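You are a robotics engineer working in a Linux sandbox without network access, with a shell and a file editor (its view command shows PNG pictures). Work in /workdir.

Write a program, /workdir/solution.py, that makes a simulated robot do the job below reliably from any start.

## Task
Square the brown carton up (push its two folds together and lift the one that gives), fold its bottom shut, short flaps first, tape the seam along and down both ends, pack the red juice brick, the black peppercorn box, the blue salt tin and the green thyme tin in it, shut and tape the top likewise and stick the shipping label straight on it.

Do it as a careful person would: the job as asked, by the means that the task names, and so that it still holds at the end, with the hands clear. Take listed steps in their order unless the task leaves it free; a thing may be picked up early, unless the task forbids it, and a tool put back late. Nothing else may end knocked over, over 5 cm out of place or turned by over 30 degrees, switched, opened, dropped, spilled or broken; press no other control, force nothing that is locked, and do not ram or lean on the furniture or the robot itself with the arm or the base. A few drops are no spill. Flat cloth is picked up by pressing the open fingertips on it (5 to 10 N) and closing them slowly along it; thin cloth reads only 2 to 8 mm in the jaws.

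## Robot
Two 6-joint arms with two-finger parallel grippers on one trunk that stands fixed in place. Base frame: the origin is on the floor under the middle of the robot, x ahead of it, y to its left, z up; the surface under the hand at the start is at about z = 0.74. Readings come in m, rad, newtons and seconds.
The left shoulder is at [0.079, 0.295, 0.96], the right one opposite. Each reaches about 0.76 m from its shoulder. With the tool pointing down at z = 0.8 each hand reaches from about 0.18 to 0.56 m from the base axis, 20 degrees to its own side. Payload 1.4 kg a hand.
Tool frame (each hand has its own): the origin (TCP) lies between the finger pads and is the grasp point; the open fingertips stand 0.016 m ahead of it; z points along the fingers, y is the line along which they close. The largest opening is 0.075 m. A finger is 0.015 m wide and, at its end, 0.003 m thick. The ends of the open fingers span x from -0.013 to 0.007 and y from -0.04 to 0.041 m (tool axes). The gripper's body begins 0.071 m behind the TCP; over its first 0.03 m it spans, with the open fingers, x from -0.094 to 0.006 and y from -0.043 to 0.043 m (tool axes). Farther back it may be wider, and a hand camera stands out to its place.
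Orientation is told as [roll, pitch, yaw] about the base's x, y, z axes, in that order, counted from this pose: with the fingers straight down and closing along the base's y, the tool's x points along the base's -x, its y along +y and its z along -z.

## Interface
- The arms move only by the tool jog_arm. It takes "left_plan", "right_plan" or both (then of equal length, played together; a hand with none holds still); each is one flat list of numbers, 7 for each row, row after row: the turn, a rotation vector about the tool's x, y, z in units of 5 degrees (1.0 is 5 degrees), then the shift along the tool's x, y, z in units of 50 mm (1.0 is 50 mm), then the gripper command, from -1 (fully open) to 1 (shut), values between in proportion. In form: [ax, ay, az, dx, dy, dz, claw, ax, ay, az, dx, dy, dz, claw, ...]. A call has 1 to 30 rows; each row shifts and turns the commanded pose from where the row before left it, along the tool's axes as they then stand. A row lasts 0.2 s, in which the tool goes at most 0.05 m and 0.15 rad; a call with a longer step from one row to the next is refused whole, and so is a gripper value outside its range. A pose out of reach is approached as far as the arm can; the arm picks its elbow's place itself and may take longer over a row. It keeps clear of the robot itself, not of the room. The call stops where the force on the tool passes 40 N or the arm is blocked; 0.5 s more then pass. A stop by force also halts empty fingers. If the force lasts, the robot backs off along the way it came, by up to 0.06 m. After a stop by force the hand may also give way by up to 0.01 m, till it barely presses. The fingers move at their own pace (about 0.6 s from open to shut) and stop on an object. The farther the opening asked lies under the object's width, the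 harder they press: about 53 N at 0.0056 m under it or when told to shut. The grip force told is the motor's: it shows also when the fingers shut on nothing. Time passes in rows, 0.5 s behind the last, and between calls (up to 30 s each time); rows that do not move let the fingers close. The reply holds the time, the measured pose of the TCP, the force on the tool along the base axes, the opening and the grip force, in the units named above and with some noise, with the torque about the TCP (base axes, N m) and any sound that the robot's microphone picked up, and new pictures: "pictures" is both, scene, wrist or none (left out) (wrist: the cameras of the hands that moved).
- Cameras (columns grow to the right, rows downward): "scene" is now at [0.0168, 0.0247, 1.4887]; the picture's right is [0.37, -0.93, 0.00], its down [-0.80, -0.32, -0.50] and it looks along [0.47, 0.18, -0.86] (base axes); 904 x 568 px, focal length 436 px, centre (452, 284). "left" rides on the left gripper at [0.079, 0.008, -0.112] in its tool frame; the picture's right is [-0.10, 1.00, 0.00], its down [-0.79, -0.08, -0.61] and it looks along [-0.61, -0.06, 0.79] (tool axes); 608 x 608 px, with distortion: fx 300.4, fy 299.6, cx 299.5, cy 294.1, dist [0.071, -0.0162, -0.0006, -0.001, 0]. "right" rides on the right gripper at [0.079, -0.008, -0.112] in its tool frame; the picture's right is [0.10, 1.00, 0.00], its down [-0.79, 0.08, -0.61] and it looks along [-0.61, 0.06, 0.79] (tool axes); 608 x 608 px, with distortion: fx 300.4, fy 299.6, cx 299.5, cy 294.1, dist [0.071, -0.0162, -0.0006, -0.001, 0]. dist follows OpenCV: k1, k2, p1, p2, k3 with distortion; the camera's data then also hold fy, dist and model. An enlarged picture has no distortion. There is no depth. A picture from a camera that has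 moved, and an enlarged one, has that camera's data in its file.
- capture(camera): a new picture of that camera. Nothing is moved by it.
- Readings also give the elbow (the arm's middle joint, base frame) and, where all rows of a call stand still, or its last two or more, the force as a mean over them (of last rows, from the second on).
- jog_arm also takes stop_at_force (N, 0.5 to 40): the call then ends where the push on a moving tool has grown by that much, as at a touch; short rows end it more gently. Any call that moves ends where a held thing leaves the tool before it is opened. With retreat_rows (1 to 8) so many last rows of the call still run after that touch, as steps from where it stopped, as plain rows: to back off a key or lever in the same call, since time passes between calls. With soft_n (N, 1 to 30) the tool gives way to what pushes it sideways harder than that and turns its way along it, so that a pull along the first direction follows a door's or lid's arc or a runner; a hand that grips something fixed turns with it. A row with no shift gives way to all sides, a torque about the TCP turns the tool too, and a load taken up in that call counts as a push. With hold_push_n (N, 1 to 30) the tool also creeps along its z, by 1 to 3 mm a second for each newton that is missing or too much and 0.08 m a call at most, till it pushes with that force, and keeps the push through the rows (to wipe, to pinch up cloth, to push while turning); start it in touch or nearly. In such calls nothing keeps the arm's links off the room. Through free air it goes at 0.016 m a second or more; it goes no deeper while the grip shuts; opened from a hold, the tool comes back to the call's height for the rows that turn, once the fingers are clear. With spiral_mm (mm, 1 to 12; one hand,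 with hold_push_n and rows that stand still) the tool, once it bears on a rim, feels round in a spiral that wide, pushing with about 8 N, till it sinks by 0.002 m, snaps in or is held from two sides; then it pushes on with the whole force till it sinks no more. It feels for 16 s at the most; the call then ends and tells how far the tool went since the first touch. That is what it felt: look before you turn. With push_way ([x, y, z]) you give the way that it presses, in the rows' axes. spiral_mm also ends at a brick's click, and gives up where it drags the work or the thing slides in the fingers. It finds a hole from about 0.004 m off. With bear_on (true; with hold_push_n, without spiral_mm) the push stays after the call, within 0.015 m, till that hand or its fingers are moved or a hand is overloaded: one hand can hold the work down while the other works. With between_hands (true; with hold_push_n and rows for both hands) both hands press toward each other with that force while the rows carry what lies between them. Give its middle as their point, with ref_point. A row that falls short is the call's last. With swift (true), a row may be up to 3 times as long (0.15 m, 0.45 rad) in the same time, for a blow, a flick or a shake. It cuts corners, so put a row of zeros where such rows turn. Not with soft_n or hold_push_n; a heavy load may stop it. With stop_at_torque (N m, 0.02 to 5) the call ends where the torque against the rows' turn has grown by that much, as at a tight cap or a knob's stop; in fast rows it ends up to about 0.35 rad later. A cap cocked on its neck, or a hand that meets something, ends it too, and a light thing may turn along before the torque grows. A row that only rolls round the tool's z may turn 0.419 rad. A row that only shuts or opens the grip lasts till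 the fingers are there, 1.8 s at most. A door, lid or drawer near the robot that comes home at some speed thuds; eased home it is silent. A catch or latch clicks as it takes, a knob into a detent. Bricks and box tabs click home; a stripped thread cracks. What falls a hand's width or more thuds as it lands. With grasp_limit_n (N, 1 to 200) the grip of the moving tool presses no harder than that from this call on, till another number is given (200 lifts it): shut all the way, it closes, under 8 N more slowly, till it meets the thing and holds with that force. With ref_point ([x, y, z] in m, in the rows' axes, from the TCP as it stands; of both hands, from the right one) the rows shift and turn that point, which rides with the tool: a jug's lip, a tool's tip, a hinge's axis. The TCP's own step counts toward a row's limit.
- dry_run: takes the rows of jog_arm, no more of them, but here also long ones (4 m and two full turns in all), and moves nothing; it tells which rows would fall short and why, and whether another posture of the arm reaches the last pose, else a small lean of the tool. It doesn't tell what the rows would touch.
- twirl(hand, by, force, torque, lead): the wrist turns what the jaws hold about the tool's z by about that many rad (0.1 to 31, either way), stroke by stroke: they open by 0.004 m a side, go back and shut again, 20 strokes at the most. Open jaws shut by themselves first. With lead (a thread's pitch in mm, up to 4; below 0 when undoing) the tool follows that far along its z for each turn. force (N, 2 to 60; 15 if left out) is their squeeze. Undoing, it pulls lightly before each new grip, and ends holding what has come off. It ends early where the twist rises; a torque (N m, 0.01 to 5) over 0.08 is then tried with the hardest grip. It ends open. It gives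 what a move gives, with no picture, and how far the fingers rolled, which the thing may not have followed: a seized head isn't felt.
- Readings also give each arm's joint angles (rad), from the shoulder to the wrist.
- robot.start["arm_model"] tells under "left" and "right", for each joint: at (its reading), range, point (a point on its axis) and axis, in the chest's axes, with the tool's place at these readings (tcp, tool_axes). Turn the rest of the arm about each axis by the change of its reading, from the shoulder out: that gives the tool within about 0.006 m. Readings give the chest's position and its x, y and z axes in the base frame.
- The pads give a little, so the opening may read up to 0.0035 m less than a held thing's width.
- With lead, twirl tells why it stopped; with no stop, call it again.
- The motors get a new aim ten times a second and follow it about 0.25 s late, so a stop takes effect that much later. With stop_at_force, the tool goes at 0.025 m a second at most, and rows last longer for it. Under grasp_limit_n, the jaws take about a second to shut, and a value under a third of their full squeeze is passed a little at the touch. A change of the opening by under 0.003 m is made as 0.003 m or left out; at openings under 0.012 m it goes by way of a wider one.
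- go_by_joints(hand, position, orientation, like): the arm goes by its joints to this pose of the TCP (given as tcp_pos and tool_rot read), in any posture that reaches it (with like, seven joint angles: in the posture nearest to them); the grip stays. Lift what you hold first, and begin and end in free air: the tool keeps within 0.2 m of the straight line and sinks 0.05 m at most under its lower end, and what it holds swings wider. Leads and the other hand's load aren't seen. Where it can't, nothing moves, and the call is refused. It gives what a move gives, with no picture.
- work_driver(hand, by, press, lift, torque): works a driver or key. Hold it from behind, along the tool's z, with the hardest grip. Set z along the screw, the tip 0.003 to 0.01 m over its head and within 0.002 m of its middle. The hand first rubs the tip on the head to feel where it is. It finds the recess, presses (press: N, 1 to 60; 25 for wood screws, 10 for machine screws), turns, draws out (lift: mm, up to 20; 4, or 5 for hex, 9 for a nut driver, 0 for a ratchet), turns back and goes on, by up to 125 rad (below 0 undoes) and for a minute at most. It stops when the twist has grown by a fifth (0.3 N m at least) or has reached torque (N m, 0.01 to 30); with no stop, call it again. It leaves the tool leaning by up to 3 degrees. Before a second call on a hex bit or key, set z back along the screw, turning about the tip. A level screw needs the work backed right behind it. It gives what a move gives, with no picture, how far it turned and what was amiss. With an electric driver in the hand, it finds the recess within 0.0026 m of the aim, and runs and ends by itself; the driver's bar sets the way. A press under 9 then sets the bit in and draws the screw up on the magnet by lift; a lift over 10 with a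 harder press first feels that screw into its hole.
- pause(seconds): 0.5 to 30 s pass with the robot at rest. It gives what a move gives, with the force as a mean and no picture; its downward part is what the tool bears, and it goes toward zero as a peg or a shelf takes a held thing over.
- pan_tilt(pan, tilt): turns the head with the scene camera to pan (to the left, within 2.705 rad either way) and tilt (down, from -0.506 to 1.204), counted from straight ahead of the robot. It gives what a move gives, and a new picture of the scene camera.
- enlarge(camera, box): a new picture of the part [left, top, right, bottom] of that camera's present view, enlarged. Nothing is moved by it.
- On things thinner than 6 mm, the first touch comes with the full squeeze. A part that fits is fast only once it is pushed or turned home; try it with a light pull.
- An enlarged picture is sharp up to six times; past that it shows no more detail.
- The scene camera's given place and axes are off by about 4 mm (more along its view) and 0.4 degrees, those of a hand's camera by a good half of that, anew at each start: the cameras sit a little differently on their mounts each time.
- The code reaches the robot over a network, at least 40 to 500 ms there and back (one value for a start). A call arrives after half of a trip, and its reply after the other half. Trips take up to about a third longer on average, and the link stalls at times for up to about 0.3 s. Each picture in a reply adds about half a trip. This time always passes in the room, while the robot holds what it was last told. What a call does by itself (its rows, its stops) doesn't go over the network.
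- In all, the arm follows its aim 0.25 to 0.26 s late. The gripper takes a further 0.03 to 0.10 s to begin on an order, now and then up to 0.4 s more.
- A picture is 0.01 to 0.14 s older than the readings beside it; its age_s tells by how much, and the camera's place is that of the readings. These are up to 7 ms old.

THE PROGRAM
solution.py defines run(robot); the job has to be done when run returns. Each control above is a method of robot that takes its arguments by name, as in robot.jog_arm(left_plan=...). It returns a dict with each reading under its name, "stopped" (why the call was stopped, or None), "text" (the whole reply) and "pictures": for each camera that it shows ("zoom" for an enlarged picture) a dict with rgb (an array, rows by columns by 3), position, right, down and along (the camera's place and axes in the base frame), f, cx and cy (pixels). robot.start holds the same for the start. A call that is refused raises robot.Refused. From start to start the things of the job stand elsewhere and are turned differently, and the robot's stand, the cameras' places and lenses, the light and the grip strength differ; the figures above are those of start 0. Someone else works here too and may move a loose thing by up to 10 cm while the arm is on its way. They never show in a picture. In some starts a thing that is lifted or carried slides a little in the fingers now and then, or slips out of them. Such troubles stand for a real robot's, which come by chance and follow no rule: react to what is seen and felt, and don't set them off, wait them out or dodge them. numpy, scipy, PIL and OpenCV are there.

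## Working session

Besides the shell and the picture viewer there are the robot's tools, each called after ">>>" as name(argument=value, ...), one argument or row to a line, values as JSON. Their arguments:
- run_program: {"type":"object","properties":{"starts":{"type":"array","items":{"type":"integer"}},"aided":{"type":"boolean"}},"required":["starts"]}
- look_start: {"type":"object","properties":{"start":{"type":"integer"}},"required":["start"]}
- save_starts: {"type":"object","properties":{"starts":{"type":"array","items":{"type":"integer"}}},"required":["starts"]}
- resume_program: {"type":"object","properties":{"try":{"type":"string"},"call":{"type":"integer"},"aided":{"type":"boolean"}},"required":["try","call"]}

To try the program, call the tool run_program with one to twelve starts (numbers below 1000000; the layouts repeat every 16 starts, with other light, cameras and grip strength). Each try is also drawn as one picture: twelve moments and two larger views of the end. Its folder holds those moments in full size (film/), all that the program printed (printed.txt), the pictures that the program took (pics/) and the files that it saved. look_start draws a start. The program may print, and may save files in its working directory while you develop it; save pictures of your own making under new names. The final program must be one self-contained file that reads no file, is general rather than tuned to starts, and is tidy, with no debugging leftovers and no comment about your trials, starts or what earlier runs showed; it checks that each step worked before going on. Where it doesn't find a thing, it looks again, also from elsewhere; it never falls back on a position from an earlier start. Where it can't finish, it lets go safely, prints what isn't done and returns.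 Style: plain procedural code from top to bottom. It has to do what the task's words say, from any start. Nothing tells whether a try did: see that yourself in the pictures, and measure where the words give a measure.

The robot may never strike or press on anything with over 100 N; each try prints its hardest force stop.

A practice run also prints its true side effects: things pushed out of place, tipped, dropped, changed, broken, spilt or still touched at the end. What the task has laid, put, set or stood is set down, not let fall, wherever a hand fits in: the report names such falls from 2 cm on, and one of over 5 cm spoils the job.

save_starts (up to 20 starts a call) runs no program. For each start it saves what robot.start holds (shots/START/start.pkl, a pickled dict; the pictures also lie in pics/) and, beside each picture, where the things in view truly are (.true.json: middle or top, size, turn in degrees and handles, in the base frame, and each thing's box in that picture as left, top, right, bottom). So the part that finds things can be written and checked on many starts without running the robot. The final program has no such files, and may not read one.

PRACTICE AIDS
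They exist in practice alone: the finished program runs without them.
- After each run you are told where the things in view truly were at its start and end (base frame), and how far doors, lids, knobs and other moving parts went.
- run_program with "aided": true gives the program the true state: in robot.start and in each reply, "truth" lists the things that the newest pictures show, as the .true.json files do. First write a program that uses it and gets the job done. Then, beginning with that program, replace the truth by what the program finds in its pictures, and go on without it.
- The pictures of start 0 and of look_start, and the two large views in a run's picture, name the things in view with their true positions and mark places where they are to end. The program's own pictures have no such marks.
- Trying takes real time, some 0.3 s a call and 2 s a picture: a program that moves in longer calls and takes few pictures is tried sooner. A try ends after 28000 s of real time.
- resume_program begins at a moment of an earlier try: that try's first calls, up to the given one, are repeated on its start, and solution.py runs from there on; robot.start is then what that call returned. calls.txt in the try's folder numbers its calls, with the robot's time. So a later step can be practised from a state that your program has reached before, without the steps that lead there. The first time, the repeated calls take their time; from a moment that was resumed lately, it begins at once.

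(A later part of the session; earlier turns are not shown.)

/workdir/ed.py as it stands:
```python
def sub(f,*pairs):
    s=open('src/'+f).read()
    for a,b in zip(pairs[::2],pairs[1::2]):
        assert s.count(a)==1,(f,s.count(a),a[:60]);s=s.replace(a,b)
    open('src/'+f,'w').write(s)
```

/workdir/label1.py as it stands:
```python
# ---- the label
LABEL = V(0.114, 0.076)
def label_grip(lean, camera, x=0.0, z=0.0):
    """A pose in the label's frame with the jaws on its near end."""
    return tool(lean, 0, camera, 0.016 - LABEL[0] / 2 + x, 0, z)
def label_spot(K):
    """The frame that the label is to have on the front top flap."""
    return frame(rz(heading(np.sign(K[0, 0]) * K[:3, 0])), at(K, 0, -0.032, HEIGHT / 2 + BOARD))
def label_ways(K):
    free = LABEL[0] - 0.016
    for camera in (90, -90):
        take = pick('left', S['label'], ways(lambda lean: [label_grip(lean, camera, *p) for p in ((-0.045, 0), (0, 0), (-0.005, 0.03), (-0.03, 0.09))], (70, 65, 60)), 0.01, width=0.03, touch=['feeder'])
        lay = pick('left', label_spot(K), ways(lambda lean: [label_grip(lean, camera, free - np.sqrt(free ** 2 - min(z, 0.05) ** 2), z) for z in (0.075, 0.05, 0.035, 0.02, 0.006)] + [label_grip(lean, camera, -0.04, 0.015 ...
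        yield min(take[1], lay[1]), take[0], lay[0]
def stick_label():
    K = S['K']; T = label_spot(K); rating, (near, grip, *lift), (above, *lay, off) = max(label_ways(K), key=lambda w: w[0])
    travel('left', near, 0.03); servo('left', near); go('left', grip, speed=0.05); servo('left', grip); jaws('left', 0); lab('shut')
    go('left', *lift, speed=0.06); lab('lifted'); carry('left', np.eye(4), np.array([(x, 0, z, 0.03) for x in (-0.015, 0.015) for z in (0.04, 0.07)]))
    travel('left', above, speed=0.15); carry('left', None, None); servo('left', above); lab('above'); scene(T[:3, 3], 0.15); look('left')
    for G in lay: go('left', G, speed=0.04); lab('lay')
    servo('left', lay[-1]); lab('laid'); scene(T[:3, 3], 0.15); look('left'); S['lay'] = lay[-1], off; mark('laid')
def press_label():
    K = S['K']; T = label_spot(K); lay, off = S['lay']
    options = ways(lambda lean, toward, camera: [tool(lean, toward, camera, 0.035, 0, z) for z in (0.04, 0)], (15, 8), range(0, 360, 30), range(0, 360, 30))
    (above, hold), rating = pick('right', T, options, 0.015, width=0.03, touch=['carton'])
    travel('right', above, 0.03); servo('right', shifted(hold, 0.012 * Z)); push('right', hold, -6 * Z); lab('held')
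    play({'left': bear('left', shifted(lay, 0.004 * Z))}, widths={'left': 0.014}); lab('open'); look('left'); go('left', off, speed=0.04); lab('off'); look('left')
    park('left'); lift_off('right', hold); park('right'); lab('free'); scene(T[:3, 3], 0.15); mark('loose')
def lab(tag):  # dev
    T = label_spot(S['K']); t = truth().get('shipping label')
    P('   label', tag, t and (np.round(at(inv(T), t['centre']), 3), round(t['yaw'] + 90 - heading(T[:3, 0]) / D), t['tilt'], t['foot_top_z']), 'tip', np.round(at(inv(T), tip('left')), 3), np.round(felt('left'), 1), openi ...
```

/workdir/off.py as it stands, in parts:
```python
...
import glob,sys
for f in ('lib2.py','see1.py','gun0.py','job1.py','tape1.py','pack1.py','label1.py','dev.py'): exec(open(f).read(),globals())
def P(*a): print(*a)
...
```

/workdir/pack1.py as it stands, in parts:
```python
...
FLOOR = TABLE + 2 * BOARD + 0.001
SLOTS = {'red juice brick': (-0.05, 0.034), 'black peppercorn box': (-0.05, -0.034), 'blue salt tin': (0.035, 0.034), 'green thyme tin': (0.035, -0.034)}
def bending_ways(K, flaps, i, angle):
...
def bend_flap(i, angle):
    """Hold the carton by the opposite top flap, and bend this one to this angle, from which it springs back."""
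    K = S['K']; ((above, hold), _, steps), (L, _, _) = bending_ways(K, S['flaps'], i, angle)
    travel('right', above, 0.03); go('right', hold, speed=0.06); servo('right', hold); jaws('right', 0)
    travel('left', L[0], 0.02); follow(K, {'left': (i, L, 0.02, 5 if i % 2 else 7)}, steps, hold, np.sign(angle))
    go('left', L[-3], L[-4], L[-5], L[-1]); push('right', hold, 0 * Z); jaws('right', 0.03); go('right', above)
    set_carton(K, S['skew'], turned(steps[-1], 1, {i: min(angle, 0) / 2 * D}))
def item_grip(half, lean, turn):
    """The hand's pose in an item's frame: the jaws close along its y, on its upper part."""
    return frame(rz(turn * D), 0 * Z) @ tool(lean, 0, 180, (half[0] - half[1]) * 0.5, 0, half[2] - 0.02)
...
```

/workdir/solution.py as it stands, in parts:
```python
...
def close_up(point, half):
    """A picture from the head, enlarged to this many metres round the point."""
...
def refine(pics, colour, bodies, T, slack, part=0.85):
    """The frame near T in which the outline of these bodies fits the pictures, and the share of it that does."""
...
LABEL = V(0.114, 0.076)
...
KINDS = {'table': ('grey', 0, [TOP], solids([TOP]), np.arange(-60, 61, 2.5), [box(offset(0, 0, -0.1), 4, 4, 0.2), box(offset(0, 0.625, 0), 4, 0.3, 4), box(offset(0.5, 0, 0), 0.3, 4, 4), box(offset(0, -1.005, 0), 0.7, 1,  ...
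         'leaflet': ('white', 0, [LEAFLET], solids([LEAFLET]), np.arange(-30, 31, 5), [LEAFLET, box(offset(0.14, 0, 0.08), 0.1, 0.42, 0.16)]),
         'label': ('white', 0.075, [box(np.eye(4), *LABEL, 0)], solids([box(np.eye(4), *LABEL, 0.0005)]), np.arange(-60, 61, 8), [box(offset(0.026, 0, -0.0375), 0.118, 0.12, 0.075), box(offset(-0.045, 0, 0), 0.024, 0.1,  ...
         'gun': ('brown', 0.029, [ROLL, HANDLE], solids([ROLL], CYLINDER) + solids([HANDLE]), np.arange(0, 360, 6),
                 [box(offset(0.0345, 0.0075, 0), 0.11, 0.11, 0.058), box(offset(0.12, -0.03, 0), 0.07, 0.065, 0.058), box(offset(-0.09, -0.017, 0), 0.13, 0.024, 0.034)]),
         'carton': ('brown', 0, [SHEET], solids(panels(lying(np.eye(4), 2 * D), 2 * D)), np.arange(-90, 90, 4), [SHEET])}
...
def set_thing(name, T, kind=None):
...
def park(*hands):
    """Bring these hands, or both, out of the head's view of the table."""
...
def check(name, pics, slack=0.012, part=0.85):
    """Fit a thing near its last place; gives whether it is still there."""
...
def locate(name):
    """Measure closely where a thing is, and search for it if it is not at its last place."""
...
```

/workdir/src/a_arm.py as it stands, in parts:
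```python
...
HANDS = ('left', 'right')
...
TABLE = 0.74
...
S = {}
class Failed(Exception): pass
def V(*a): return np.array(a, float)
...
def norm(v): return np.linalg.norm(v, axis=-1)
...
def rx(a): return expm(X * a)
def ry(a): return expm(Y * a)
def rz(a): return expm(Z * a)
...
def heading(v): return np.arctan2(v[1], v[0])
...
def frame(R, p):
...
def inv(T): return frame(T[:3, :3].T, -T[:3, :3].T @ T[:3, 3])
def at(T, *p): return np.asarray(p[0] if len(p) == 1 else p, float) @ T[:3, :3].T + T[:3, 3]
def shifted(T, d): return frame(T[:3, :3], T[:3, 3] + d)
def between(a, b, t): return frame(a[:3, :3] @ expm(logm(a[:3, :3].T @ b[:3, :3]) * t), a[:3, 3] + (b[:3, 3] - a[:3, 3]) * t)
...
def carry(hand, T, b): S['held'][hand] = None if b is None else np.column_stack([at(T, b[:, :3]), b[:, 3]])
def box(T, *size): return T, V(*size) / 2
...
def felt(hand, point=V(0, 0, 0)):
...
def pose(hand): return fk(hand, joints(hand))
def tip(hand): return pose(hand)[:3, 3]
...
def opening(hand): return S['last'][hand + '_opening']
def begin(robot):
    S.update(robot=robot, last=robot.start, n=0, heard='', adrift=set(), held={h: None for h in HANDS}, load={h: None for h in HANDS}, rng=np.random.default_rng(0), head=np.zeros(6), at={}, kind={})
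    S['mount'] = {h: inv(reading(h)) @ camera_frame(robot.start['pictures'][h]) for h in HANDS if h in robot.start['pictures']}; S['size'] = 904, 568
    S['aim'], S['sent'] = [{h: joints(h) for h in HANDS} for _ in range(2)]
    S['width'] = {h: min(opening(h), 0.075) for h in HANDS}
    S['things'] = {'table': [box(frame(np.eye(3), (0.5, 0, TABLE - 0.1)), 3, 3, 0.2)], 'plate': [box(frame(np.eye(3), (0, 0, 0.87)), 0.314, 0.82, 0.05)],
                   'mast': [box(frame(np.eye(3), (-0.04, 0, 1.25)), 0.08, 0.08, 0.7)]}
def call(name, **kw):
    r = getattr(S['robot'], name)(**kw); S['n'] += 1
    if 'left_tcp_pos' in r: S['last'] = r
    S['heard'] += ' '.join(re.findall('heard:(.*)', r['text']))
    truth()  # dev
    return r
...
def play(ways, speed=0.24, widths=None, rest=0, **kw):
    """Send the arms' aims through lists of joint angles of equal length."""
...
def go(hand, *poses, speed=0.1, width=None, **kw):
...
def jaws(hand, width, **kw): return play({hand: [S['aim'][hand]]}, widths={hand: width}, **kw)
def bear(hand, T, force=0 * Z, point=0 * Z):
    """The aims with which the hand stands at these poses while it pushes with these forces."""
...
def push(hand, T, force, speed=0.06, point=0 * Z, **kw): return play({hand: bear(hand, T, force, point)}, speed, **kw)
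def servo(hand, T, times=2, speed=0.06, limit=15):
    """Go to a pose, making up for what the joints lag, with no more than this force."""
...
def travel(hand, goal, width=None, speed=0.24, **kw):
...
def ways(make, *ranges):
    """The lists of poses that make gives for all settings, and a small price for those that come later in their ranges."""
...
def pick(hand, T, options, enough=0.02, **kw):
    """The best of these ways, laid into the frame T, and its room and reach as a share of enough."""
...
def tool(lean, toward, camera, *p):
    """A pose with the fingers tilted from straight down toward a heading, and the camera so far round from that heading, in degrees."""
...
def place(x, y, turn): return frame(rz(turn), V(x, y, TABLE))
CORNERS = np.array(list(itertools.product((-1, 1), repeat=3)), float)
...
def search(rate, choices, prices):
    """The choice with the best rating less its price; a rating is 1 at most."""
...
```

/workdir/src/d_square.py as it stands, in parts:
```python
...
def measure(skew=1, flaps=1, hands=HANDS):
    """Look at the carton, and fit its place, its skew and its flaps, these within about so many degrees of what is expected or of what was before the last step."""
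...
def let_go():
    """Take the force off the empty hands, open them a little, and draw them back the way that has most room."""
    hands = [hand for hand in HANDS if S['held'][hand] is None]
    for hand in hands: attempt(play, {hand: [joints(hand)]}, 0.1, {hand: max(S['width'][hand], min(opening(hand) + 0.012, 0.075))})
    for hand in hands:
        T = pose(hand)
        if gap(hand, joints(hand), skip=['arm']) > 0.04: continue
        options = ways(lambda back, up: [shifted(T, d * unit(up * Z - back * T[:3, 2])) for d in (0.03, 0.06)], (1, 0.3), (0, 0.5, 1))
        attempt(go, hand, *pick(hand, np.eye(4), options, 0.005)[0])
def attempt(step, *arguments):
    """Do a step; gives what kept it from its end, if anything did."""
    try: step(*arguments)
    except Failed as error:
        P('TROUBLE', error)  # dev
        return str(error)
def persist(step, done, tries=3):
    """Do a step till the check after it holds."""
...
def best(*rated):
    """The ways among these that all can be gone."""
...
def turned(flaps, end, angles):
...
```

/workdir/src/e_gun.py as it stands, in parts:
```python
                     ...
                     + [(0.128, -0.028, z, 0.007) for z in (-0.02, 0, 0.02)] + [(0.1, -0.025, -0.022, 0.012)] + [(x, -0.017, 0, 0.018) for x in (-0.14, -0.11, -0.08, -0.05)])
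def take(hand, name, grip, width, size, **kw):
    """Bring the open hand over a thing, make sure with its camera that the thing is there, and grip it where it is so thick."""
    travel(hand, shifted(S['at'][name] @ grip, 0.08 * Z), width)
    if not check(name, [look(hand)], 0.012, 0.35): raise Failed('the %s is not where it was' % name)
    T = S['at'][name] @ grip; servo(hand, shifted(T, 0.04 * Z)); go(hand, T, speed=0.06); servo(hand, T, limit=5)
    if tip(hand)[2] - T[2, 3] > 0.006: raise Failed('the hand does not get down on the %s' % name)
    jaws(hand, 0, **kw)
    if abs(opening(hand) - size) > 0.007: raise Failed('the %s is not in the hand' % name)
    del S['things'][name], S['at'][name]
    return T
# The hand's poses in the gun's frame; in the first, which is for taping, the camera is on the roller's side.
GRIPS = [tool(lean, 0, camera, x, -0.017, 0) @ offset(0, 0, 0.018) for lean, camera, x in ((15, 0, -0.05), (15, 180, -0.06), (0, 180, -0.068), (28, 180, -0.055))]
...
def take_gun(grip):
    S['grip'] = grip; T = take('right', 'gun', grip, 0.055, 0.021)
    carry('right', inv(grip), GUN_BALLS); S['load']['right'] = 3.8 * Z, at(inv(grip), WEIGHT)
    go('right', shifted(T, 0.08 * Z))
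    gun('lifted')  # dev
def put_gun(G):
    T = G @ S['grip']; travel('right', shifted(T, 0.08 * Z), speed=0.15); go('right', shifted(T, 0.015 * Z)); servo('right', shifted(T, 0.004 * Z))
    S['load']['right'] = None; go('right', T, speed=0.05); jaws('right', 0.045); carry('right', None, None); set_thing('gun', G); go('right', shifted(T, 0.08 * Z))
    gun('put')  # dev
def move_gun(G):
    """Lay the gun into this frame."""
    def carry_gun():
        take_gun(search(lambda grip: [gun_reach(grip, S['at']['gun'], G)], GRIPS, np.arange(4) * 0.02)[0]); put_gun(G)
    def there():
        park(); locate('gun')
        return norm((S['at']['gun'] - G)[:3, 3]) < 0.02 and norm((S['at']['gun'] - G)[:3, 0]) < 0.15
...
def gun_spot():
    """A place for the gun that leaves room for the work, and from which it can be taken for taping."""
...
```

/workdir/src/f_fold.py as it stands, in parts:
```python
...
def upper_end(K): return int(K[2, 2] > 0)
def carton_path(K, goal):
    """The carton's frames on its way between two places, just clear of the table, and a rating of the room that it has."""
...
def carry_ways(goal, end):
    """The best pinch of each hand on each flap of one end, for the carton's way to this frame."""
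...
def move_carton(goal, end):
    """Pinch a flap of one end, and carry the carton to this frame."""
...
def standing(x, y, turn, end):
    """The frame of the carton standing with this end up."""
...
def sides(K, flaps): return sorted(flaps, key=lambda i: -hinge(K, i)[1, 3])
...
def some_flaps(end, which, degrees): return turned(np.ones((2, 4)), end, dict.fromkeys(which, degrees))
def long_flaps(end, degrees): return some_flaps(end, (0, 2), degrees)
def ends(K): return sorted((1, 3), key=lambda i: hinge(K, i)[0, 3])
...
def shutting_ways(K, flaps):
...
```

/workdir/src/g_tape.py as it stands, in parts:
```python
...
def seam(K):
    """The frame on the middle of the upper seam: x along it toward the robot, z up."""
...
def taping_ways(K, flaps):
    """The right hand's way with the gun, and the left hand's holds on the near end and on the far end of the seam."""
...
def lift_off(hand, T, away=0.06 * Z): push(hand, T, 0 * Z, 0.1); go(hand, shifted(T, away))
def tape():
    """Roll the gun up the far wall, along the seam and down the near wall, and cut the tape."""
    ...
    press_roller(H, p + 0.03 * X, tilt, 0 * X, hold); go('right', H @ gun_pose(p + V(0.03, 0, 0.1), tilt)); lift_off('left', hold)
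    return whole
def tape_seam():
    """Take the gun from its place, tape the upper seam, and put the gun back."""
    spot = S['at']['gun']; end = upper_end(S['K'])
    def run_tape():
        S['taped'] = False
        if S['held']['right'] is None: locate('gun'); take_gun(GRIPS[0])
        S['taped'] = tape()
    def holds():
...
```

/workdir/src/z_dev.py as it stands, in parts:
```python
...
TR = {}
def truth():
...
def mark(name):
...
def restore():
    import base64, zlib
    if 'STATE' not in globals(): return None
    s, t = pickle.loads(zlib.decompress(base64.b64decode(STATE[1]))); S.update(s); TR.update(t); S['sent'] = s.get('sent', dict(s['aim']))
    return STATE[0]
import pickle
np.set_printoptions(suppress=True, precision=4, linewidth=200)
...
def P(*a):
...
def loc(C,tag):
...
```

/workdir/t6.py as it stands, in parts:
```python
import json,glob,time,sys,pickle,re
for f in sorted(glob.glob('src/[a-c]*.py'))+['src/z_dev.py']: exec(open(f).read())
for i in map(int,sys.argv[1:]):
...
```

```bash
cd /workdir && python - <<'E'
from ed import sub
p=open('pack1.py').read()
open('src/h_pack.py','w').write(p[:p.index('def item_grip')]+'''def bend(i, angle):
    side = np.sign(angle)
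    persist(lambda: bend_flap(i, angle), lambda: measure(1, some_flaps(1, [i], 10)) and (S['flaps'][1, i] < -25 * D if side < 0 else S['flaps'][1, i] > -15 * D))
def item_grip(half, lean, turn):
    """The hand's pose in an item's frame: the jaws close along its y, on its upper part."""
    return frame(rz(turn * D), 0 * Z) @ tool(lean, 0, 180, (half[0] - half[1]) * 0.5, 0, half[2] - 0.02)
def item_balls(half): return np.column_stack([np.vstack([CORNERS, CORNERS[::2] * V(1, 0, 1), CORNERS[::2] * V(0, 1, 1)]) * (half - 0.006), np.full(16, 0.006)])
def jaws_for(half): return min(2 * half[1] + 0.022, 0.075)
def packing_ways(name, lean):
    """The best way to take this item with the fingers leaning so far, and to set it into the carton."""
    G, half = S['things'][name][0]; K = S['K']; grip = item_grip(half, lean, 0)
    turns = range(0, 360, 20) if abs(half[0] - half[1]) < 0.001 else (0, 180)
    yield pick('left', G, ways(lambda t: [shifted(item_grip(half, lean, t), z * Z) for z in (0.08, 0)], turns), 0.008, width=jaws_for(half), skip=[name])
    def way(tilt, pitch, turn, du):
        T = frame(rx(tilt * D) @ ry(pitch * D) @ rz(turn * D), V(*SLOTS[name], FLOOR - TABLE + half[2] + 0.015) + du * X) @ grip; entry = tool(15, 0, 180, -0.06, 0, 0.215)
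        over = shifted(T, V(0, -T[1, 2] * 0.03, 0.04))
        return [entry, tool(15, 0, 180, -0.02, 0, 0.16), between(tool(15, 0, 180, -0.02, 0, 0.16), over, 0.6), over, T]
    options = ways(way, np.sign(SLOTS[name][1]) * V(12, 17, 22), (0, 6, -6, 12), (0, 10, -10), (0, 0.006, -0.006)); carry('left', inv(grip), item_balls(half))
    rated = pick('left', place(*K[:2, 3], heading(np.sign(K[0, 0]) * K[:3, 0])), options, 0.01, width=2 * half[1] + 0.008, skip=[name]); carry('left', None, None)
    yield rated
def put_in(name):
    """Take an item gently with the left hand, and set it down in its corner of the carton."""
    locate(name); lean, rating = search(lambda a: (r for _, r in packing_ways(name, a)), (0, 8, 15, 22, -8, 32), np.arange(6) * 0.02)
    ((above, grip), _), (way, _) = best(*packing_ways(name, lean)); G, half = S['things'][name][0]; held = inv(item_grip(half, lean, 0))
    take('left', name, inv(G) @ grip, jaws_for(half), 2 * half[1], 10); carry('left', held, item_balls(half)); S['load']['left'] = Z, 0 * Z
    go('left', shifted(pose('left'), 0.08 * Z)); travel('left', way[0], speed=0.15); go('left', way[1]); servo('left', way[1], 1); go('left', *way[2:4], speed=0.08); servo('left', way[3], limit=6)
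    go('left', shifted(way[4], -0.008 * Z), speed=0.05); T = pose('left') @ held
    loc(np.eye(4), name)  # dev
    if T[2, 3] > FLOOR + half[2] + 0.022 or opening('left') < half[1]: raise Failed('the %s does not get to the bottom' % name)
    release('left', 2 * half[1] + 0.01); S['packed'].append(name)
    S['things'].setdefault('packed', []).append(box(frame(rz(heading(T[:3, 0])), V(*T[:2, 3], FLOOR + half[2])), *2 * half))
    go('left', *way[::-1])
    P('   item', TR[name], np.round(T[:3, 3], 3))  # dev
def pack():
    """Spread the top flaps that are in the way, put the items in, and raise the near flap again."""
    near = ends(S['K'])[0]; S['packed'] = []
    bend(sides(S['K'], (0, 2))[0], -85); bend(near, -110)
    mark('spread')  # dev
    for name in SLOTS: persist(lambda: put_in(name), lambda: measure() and name in S['packed'])
    del S['things']['packed']
    mark('filled')  # dev
    bend(near, 55)
''')
sub('h_pack.py',"= bending_ways(K, S['flaps'], i, angle)\n","= best(*bending_ways(K, S['flaps'], i, angle))\n","servo('right', hold); jaws('right', 0)\n","servo('right', hold, limit=4); jaws('right', 0)\n    if opening('right') < 0.001: raise Failed('the flap is not in the hand')\n",
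"    side = np.sign(angle)\n","","if side < 0 else","if angle < 0 else")
sub('e_gun.py',"def take(hand, name, grip, width, size, **kw):","def take(hand, name, grip, width, size, force):","    jaws(hand, 0, **kw)\n","    jaws(hand, 0, grasp_limit_n=force)\n","    del S['things'][name], S['at'][name]\n    return T\n","""    S['taken'][hand] = name, S['at'].pop(name), T; del S['things'][name]
    return T
def release(hand, width):
    S['load'][hand] = S['held'][hand] = S['taken'][hand] = None; jaws(hand, width, grasp_limit_n=200)
def put_back(hand):
    \"\"\"Set what the hand holds down where it was taken; if it has slipped out, it will have to be searched for.\"\"\"
    name, G, T = S['taken'][hand]; width = opening(hand)
    if width > 0.008: travel(hand, shifted(T, 0.08 * Z), speed=0.15); go(hand, shifted(T, 0.015 * Z)); servo(hand, shifted(T, 0.004 * Z), limit=5); S['load'][hand] = None; go(hand, T, speed=0.05)
    release(hand, min(width + 0.024, 0.075)); set_thing(name, G)
    if width > 0.008: go(hand, shifted(T, 0.08 * Z))
""","0.055, 0.021)","0.055, 0.021, 200)")
s=open('src/e_gun.py').read();a=s.index('def put_gun');b=s.index('def move_gun')
s=s[:a]+s[b:]
s=s.replace("np.arange(4) * 0.02)[0]); put_gun(G)","np.arange(4) * 0.02)[0])\n        S['taken']['right'] = 'gun', G, G @ S['grip']; put_back('right')")
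open('src/e_gun.py','w').write(s)
sub('a_arm.py',"load={h: None for h in HANDS}, rng","load={h: None for h in HANDS}, taken={h: None for h in HANDS}, rng",
"    r = getattr(S['robot'], name)(**kw); S['n'] += 1\n","    S['n'] += 1  # dev\n    try: r = getattr(S['robot'], name)(**kw)\n    except S['robot'].Refused as error: raise Failed('the robot refuses: %s' % error)\n")
sub('d_square.py',"{hand: max(S['width'][hand], min(opening(hand) + 0.012, 0.075))})\n","{hand: max(S['width'][hand], min(opening(hand) + 0.012, 0.075))}, grasp_limit_n=200)\n",
"def attempt(step, *arguments):","def attempt(step, *arguments, **named):","try: step(*arguments)","try: step(*arguments, **named)",
"        attempt(go, hand, *pick(hand, np.eye(4), options, 0.005)[0])\n","        attempt(go, hand, *pick(hand, np.eye(4), options, 0.005)[0])\n    for hand in HANDS:\n        if S['taken'][hand]: attempt(put_back, hand)\n")
s=open('src/g_tape.py').read();a=s.index('def tape_seam')
s=s[:a].replace("    return whole\n","    if not whole: raise Failed('the tape has not run from end to end')\n")+'''def tape_seam():
    """Take the gun from its place, tape the upper seam, and put the gun back."""
    end = upper_end(S['K']); S['taped'] = False
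    def run_tape():
        locate('gun'); take_gun(GRIPS[0]); tape(); S['taped'] = True; park('left'); put_back('right')
    persist(run_tape, lambda: measure(1, long_flaps(end, 8)) and S['taped'] and S['flaps'][end, [0, 2]].min() > 78 * D)
'''
open('src/g_tape.py','w').write(s)
open('src/i_label.py','w').write('''# ---- the label
def label_grip(lean, camera, x=0.0, z=0.0):
    """A pose in the label's frame with the jaws on its near end."""
    return tool(lean, 0, camera, 0.016 - LABEL[0] / 2 + x, 0, z)
def label_spot():
    """The frame that the label is to have on the left half of the top."""
    return seam(S['K']) @ frame(rz(np.pi), -0.032 * Y)
def label_ways(camera):
    """The left hand's ways to peel the label off and to lay it down, far end first."""
    free = LABEL[0] - 0.016; peel = (-0.045, 0), (0, 0), (-0.005, 0.03), (-0.03, 0.09)
    lay = [(free - np.sqrt(free ** 2 - min(z, 0.05) ** 2), z) for z in (0.075, 0.05, 0.035, 0.02, 0.006)] + [(-0.04, 0.015)]
    yield pick('left', S['at']['label'], ways(lambda lean: [label_grip(lean, camera, *p) for p in peel], (70, 65, 60, 52)), 0.01, width=0.03, touch=['label'])
    yield pick('left', label_spot(), ways(lambda lean: [label_grip(lean, camera, *p) for p in lay], (62, 56, 50)), 0.006, width=0, touch=['carton'])
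def dabs(*places):
    """The right hand's poses over and on these places of the label."""
    options = ways(lambda lean, toward, camera: [tool(lean, toward, camera, x, y, z) for x, y in places for z in (0.025, 0)], (12, 5), (90, 45, 0, 135), range(0, 360, 45))
    return best(pick('right', label_spot(), options, 0.015, width=0.03, touch=['carton']))[0][0].reshape(-1, 2, 4, 4)
def lay_label():
    """Peel the label off its feeder, lay it on the carton, and hold it there while the fingers let go."""
    locate('label'); S['things']['label'].pop()
    ((near, grip, *lift), _), ((above, *lay, off), _) = best(*label_ways(search(lambda camera: (r for _, r in label_ways(camera)), (90, -90), (0, 0.01))[0]))
    travel('left', near, 0.03); servo('left', near); was = S['at']['label']
    if not check('label', [close_up(was[:3, 3], 0.1)], 0.012, 0.5) or norm((S['at']['label'] - was)[:3, 3]) > 0.006: raise Failed('the label is not where it was')
    S['things']['label'].pop(); go('left', grip, speed=0.05); servo('left', grip, limit=5); jaws('left', 0); go('left', *lift, speed=0.06)
    lab('lifted')  # dev
    if opening('left') < 0.0002: raise Failed('the label is not in the hand')
    carry('left', np.eye(4), np.array([(x, 0, z, 0.03) for x in (-0.015, 0.015) for z in (0.04, 0.07)])); travel('left', above, speed=0.15); carry('left', None, None); servo('left', above)
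    lab('above')  # dev
    go('left', *lay, speed=0.04); servo('left', lay[-1], limit=5); (over, hold), = dabs((0.035, 0))
    lab('laid')  # dev
    travel('right', over, 0.03); servo('right', shifted(hold, 0.012 * Z)); push('right', hold, -6 * Z)
    play({'left': bear('left', shifted(lay[-1], 0.004 * Z))}, widths={'left': 0.014}); go('left', off, speed=0.04); park('left'); lift_off('right', hold, 0.03 * Z)
    lab('free')  # dev
def label_lies():
    """Look whether the label lies straight on the top."""
    measure(); goal = label_spot(); T, share = refine([close_up(goal[:3, 3], 0.14)], 'white', KINDS['label'][3], goal, 0.02)
    P('  label lies', round(share, 2), np.round(at(inv(goal), T[:3, 3]), 3), round(heading((inv(goal) @ T)[:3, 0]) / D, 1))  # dev
    return share > 0.5 and norm((T - goal)[:3, 0]) < 10 * D
def stick_label():
    persist(lay_label, label_lies); spots = dabs(*[(x, y) for x in (0.035, 0, -0.035) for y in (0.015, -0.015)]); travel('right', spots[0][0], 0.03)
    for over, on in spots: go('right', over); push('right', on, -5 * Z); push('right', over, 0 * Z)
    lab('dabbed')  # dev
    if not label_lies(): raise Failed('the label does not lie straight')
def lab(tag):  # dev
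    T = label_spot(); t = truth().get('shipping label')
    P('   label', tag, t and (np.round(at(inv(T), t['centre']), 3), round(t['yaw'] + 90 - heading(T[:3, 0]) / D), t['tilt'], t['foot_top_z']), 'tip', np.round(at(inv(T), tip('left')), 3), np.round(felt('left'), 1), opening('left'))
''')
open('src/j_run.py','w').write('''# ---- the job
def work_rating(K):
    """How well the upper end can be folded and taped with the carton in this frame."""
    end = upper_end(K); flaps = S['flaps']; creased = turned(flaps, end, {1: 48 * D, 3: 48 * D}); locked = turned(flaps, end, {1: 86 * D, 3: 86 * D, sides(K, (0, 2))[0]: 40 * D})
    yield from (way[1] for way in taping_ways(K, locked))
    yield from (way[1] + 0.3 for ways_of, state in ((crease_ways, flaps), (locking_ways, creased)) for way in ways_of(K, state))
    yield from (way[1] + 0.7 for way in shutting_ways(K, locked))
def stand(end):
    """Stand the carton where the hands can work on it, with this end up."""
    spots = np.array(list(itertools.product((0.415, 0.4, 0.43), np.arange(-0.085, 0.06, 0.02), (162, 157, 167) + (-18, -23, -13) * end)))
    prices = 3 * norm(spots[:, :2] - V(0.415, -0.045)) + np.abs(spots[:, 2] % 180 - 162) / 150
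    def rate(K):
        yield carton_path(S['K'], K)[1]
        yield from work_rating(K)
        yield max(way[1] for way in carry_ways(K, end)) + 0.1
    goal, rating = search(rate, [standing(x, y, turn * D, end) for x, y, turn in spots], prices)
    def there(): return measure(2, 6) and S['K'][2, 2] * (2 * end - 1) > 0.7 and min(work_rating(S['K'])) > min(rating, 0.9) - 0.6
    persist(lambda: move_carton(goal, end), there)
def turn_over():
    persist(tip_over, lambda: measure(1, 6) and abs(S['K'][2, 2]) < 0.7)
    mark('tipped')  # dev
    stand(1)
STEPS = [('finding the things', survey), ('clearing the gun out of the way', lambda: move_gun(gun_spot())), ('squaring the carton up', square_up), ('standing it bottom up', lambda: stand(0)),
         ('folding the bottom', shut_end), ('taping the bottom', tape_seam), ('turning the carton over', turn_over), ('packing', pack), ('folding the top', shut_end), ('taping the top', tape_seam),
         ('sticking the label on', stick_label), ('putting the gun back', lambda: move_gun(S['home']['gun']))]
def run(robot):
    begin(robot)
    first = restore()  # dev
    for k, (name, step) in enumerate(STEPS):
        if k < first or k > LAST: continue  # dev
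        S['step'] = k; P('BEGIN', name, S['n'], round(S['last']['t']))  # dev
        trouble = attempt(step)
        if trouble:
            let_go(); attempt(park); print('Stopped, as %s. Not done: %s.' % (trouble, ', '.join(name for name, _ in STEPS[k:])))
            P('FAILED', name, trouble)  # dev
            return
        S['step'] = k + 1; mark('s%d' % (k + 1))  # dev
    P('DONE')  # dev
''')
sub('z_dev.py',"    if 'STATE' not in globals(): return None\n","    truth()\n    if 'STATE' not in globals(): return 0\n","    return STATE[0]\n","    return S['step']\nLAST = 99\n")
E
cat > b.sh <<'E'
# b.sh [last step] [run mark]
L=${1:-99}; [ $# -gt 0 ] && shift; python mk.py src/*.py "$@"; sed -i "s/^LAST = 99/LAST = $L/" solution.py; python -m pyflakes solution.py 2>/dev/null; python -c "import solution"
E
sh b.sh; sed -n 1,12p src/h_pack.py | cut -c1-120
```

```text
# ---- packing
FLOOR = TABLE + 2 * BOARD + 0.001
SLOTS = {'red juice brick': (-0.05, 0.034), 'black peppercorn box': (-0.05, -0.034), 'blue salt tin': (0.035, 0.034), 'g
def bending_ways(K, flaps, i, angle):
    boards = panels(K, S['skew'], flaps); F, half = boards.pop(8 + (i + 2) % 4); sense = np.sign(angle)
    steps = [turned(flaps, 1, {i: a}) for a in np.linspace(flaps[1, i], angle * D, 9)]
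    def way(*how):
        T = pinch(half[0], *how)
        return [shifted(T, -0.05 * T[:3, 2]), T]
    R, rating = pick('right', F, ways(way, (1, -1), (120, 105, 135), half[0] - V(0.012, 0.027), (1, -1)), 0.012, width=0
    pitches = [(p, q) for p in (55, 45) for q in (40, 50)] if sense > 0 else [(p, q) for p in (0, -10, -20, -30) for q i
    L, rating = sweep('left', K, i, steps, 0.02, 0.058, pitches, ROLLS, (0, -0.02, 0.02), R, V(-0.04, 0, 0.13) if i % 2 
```

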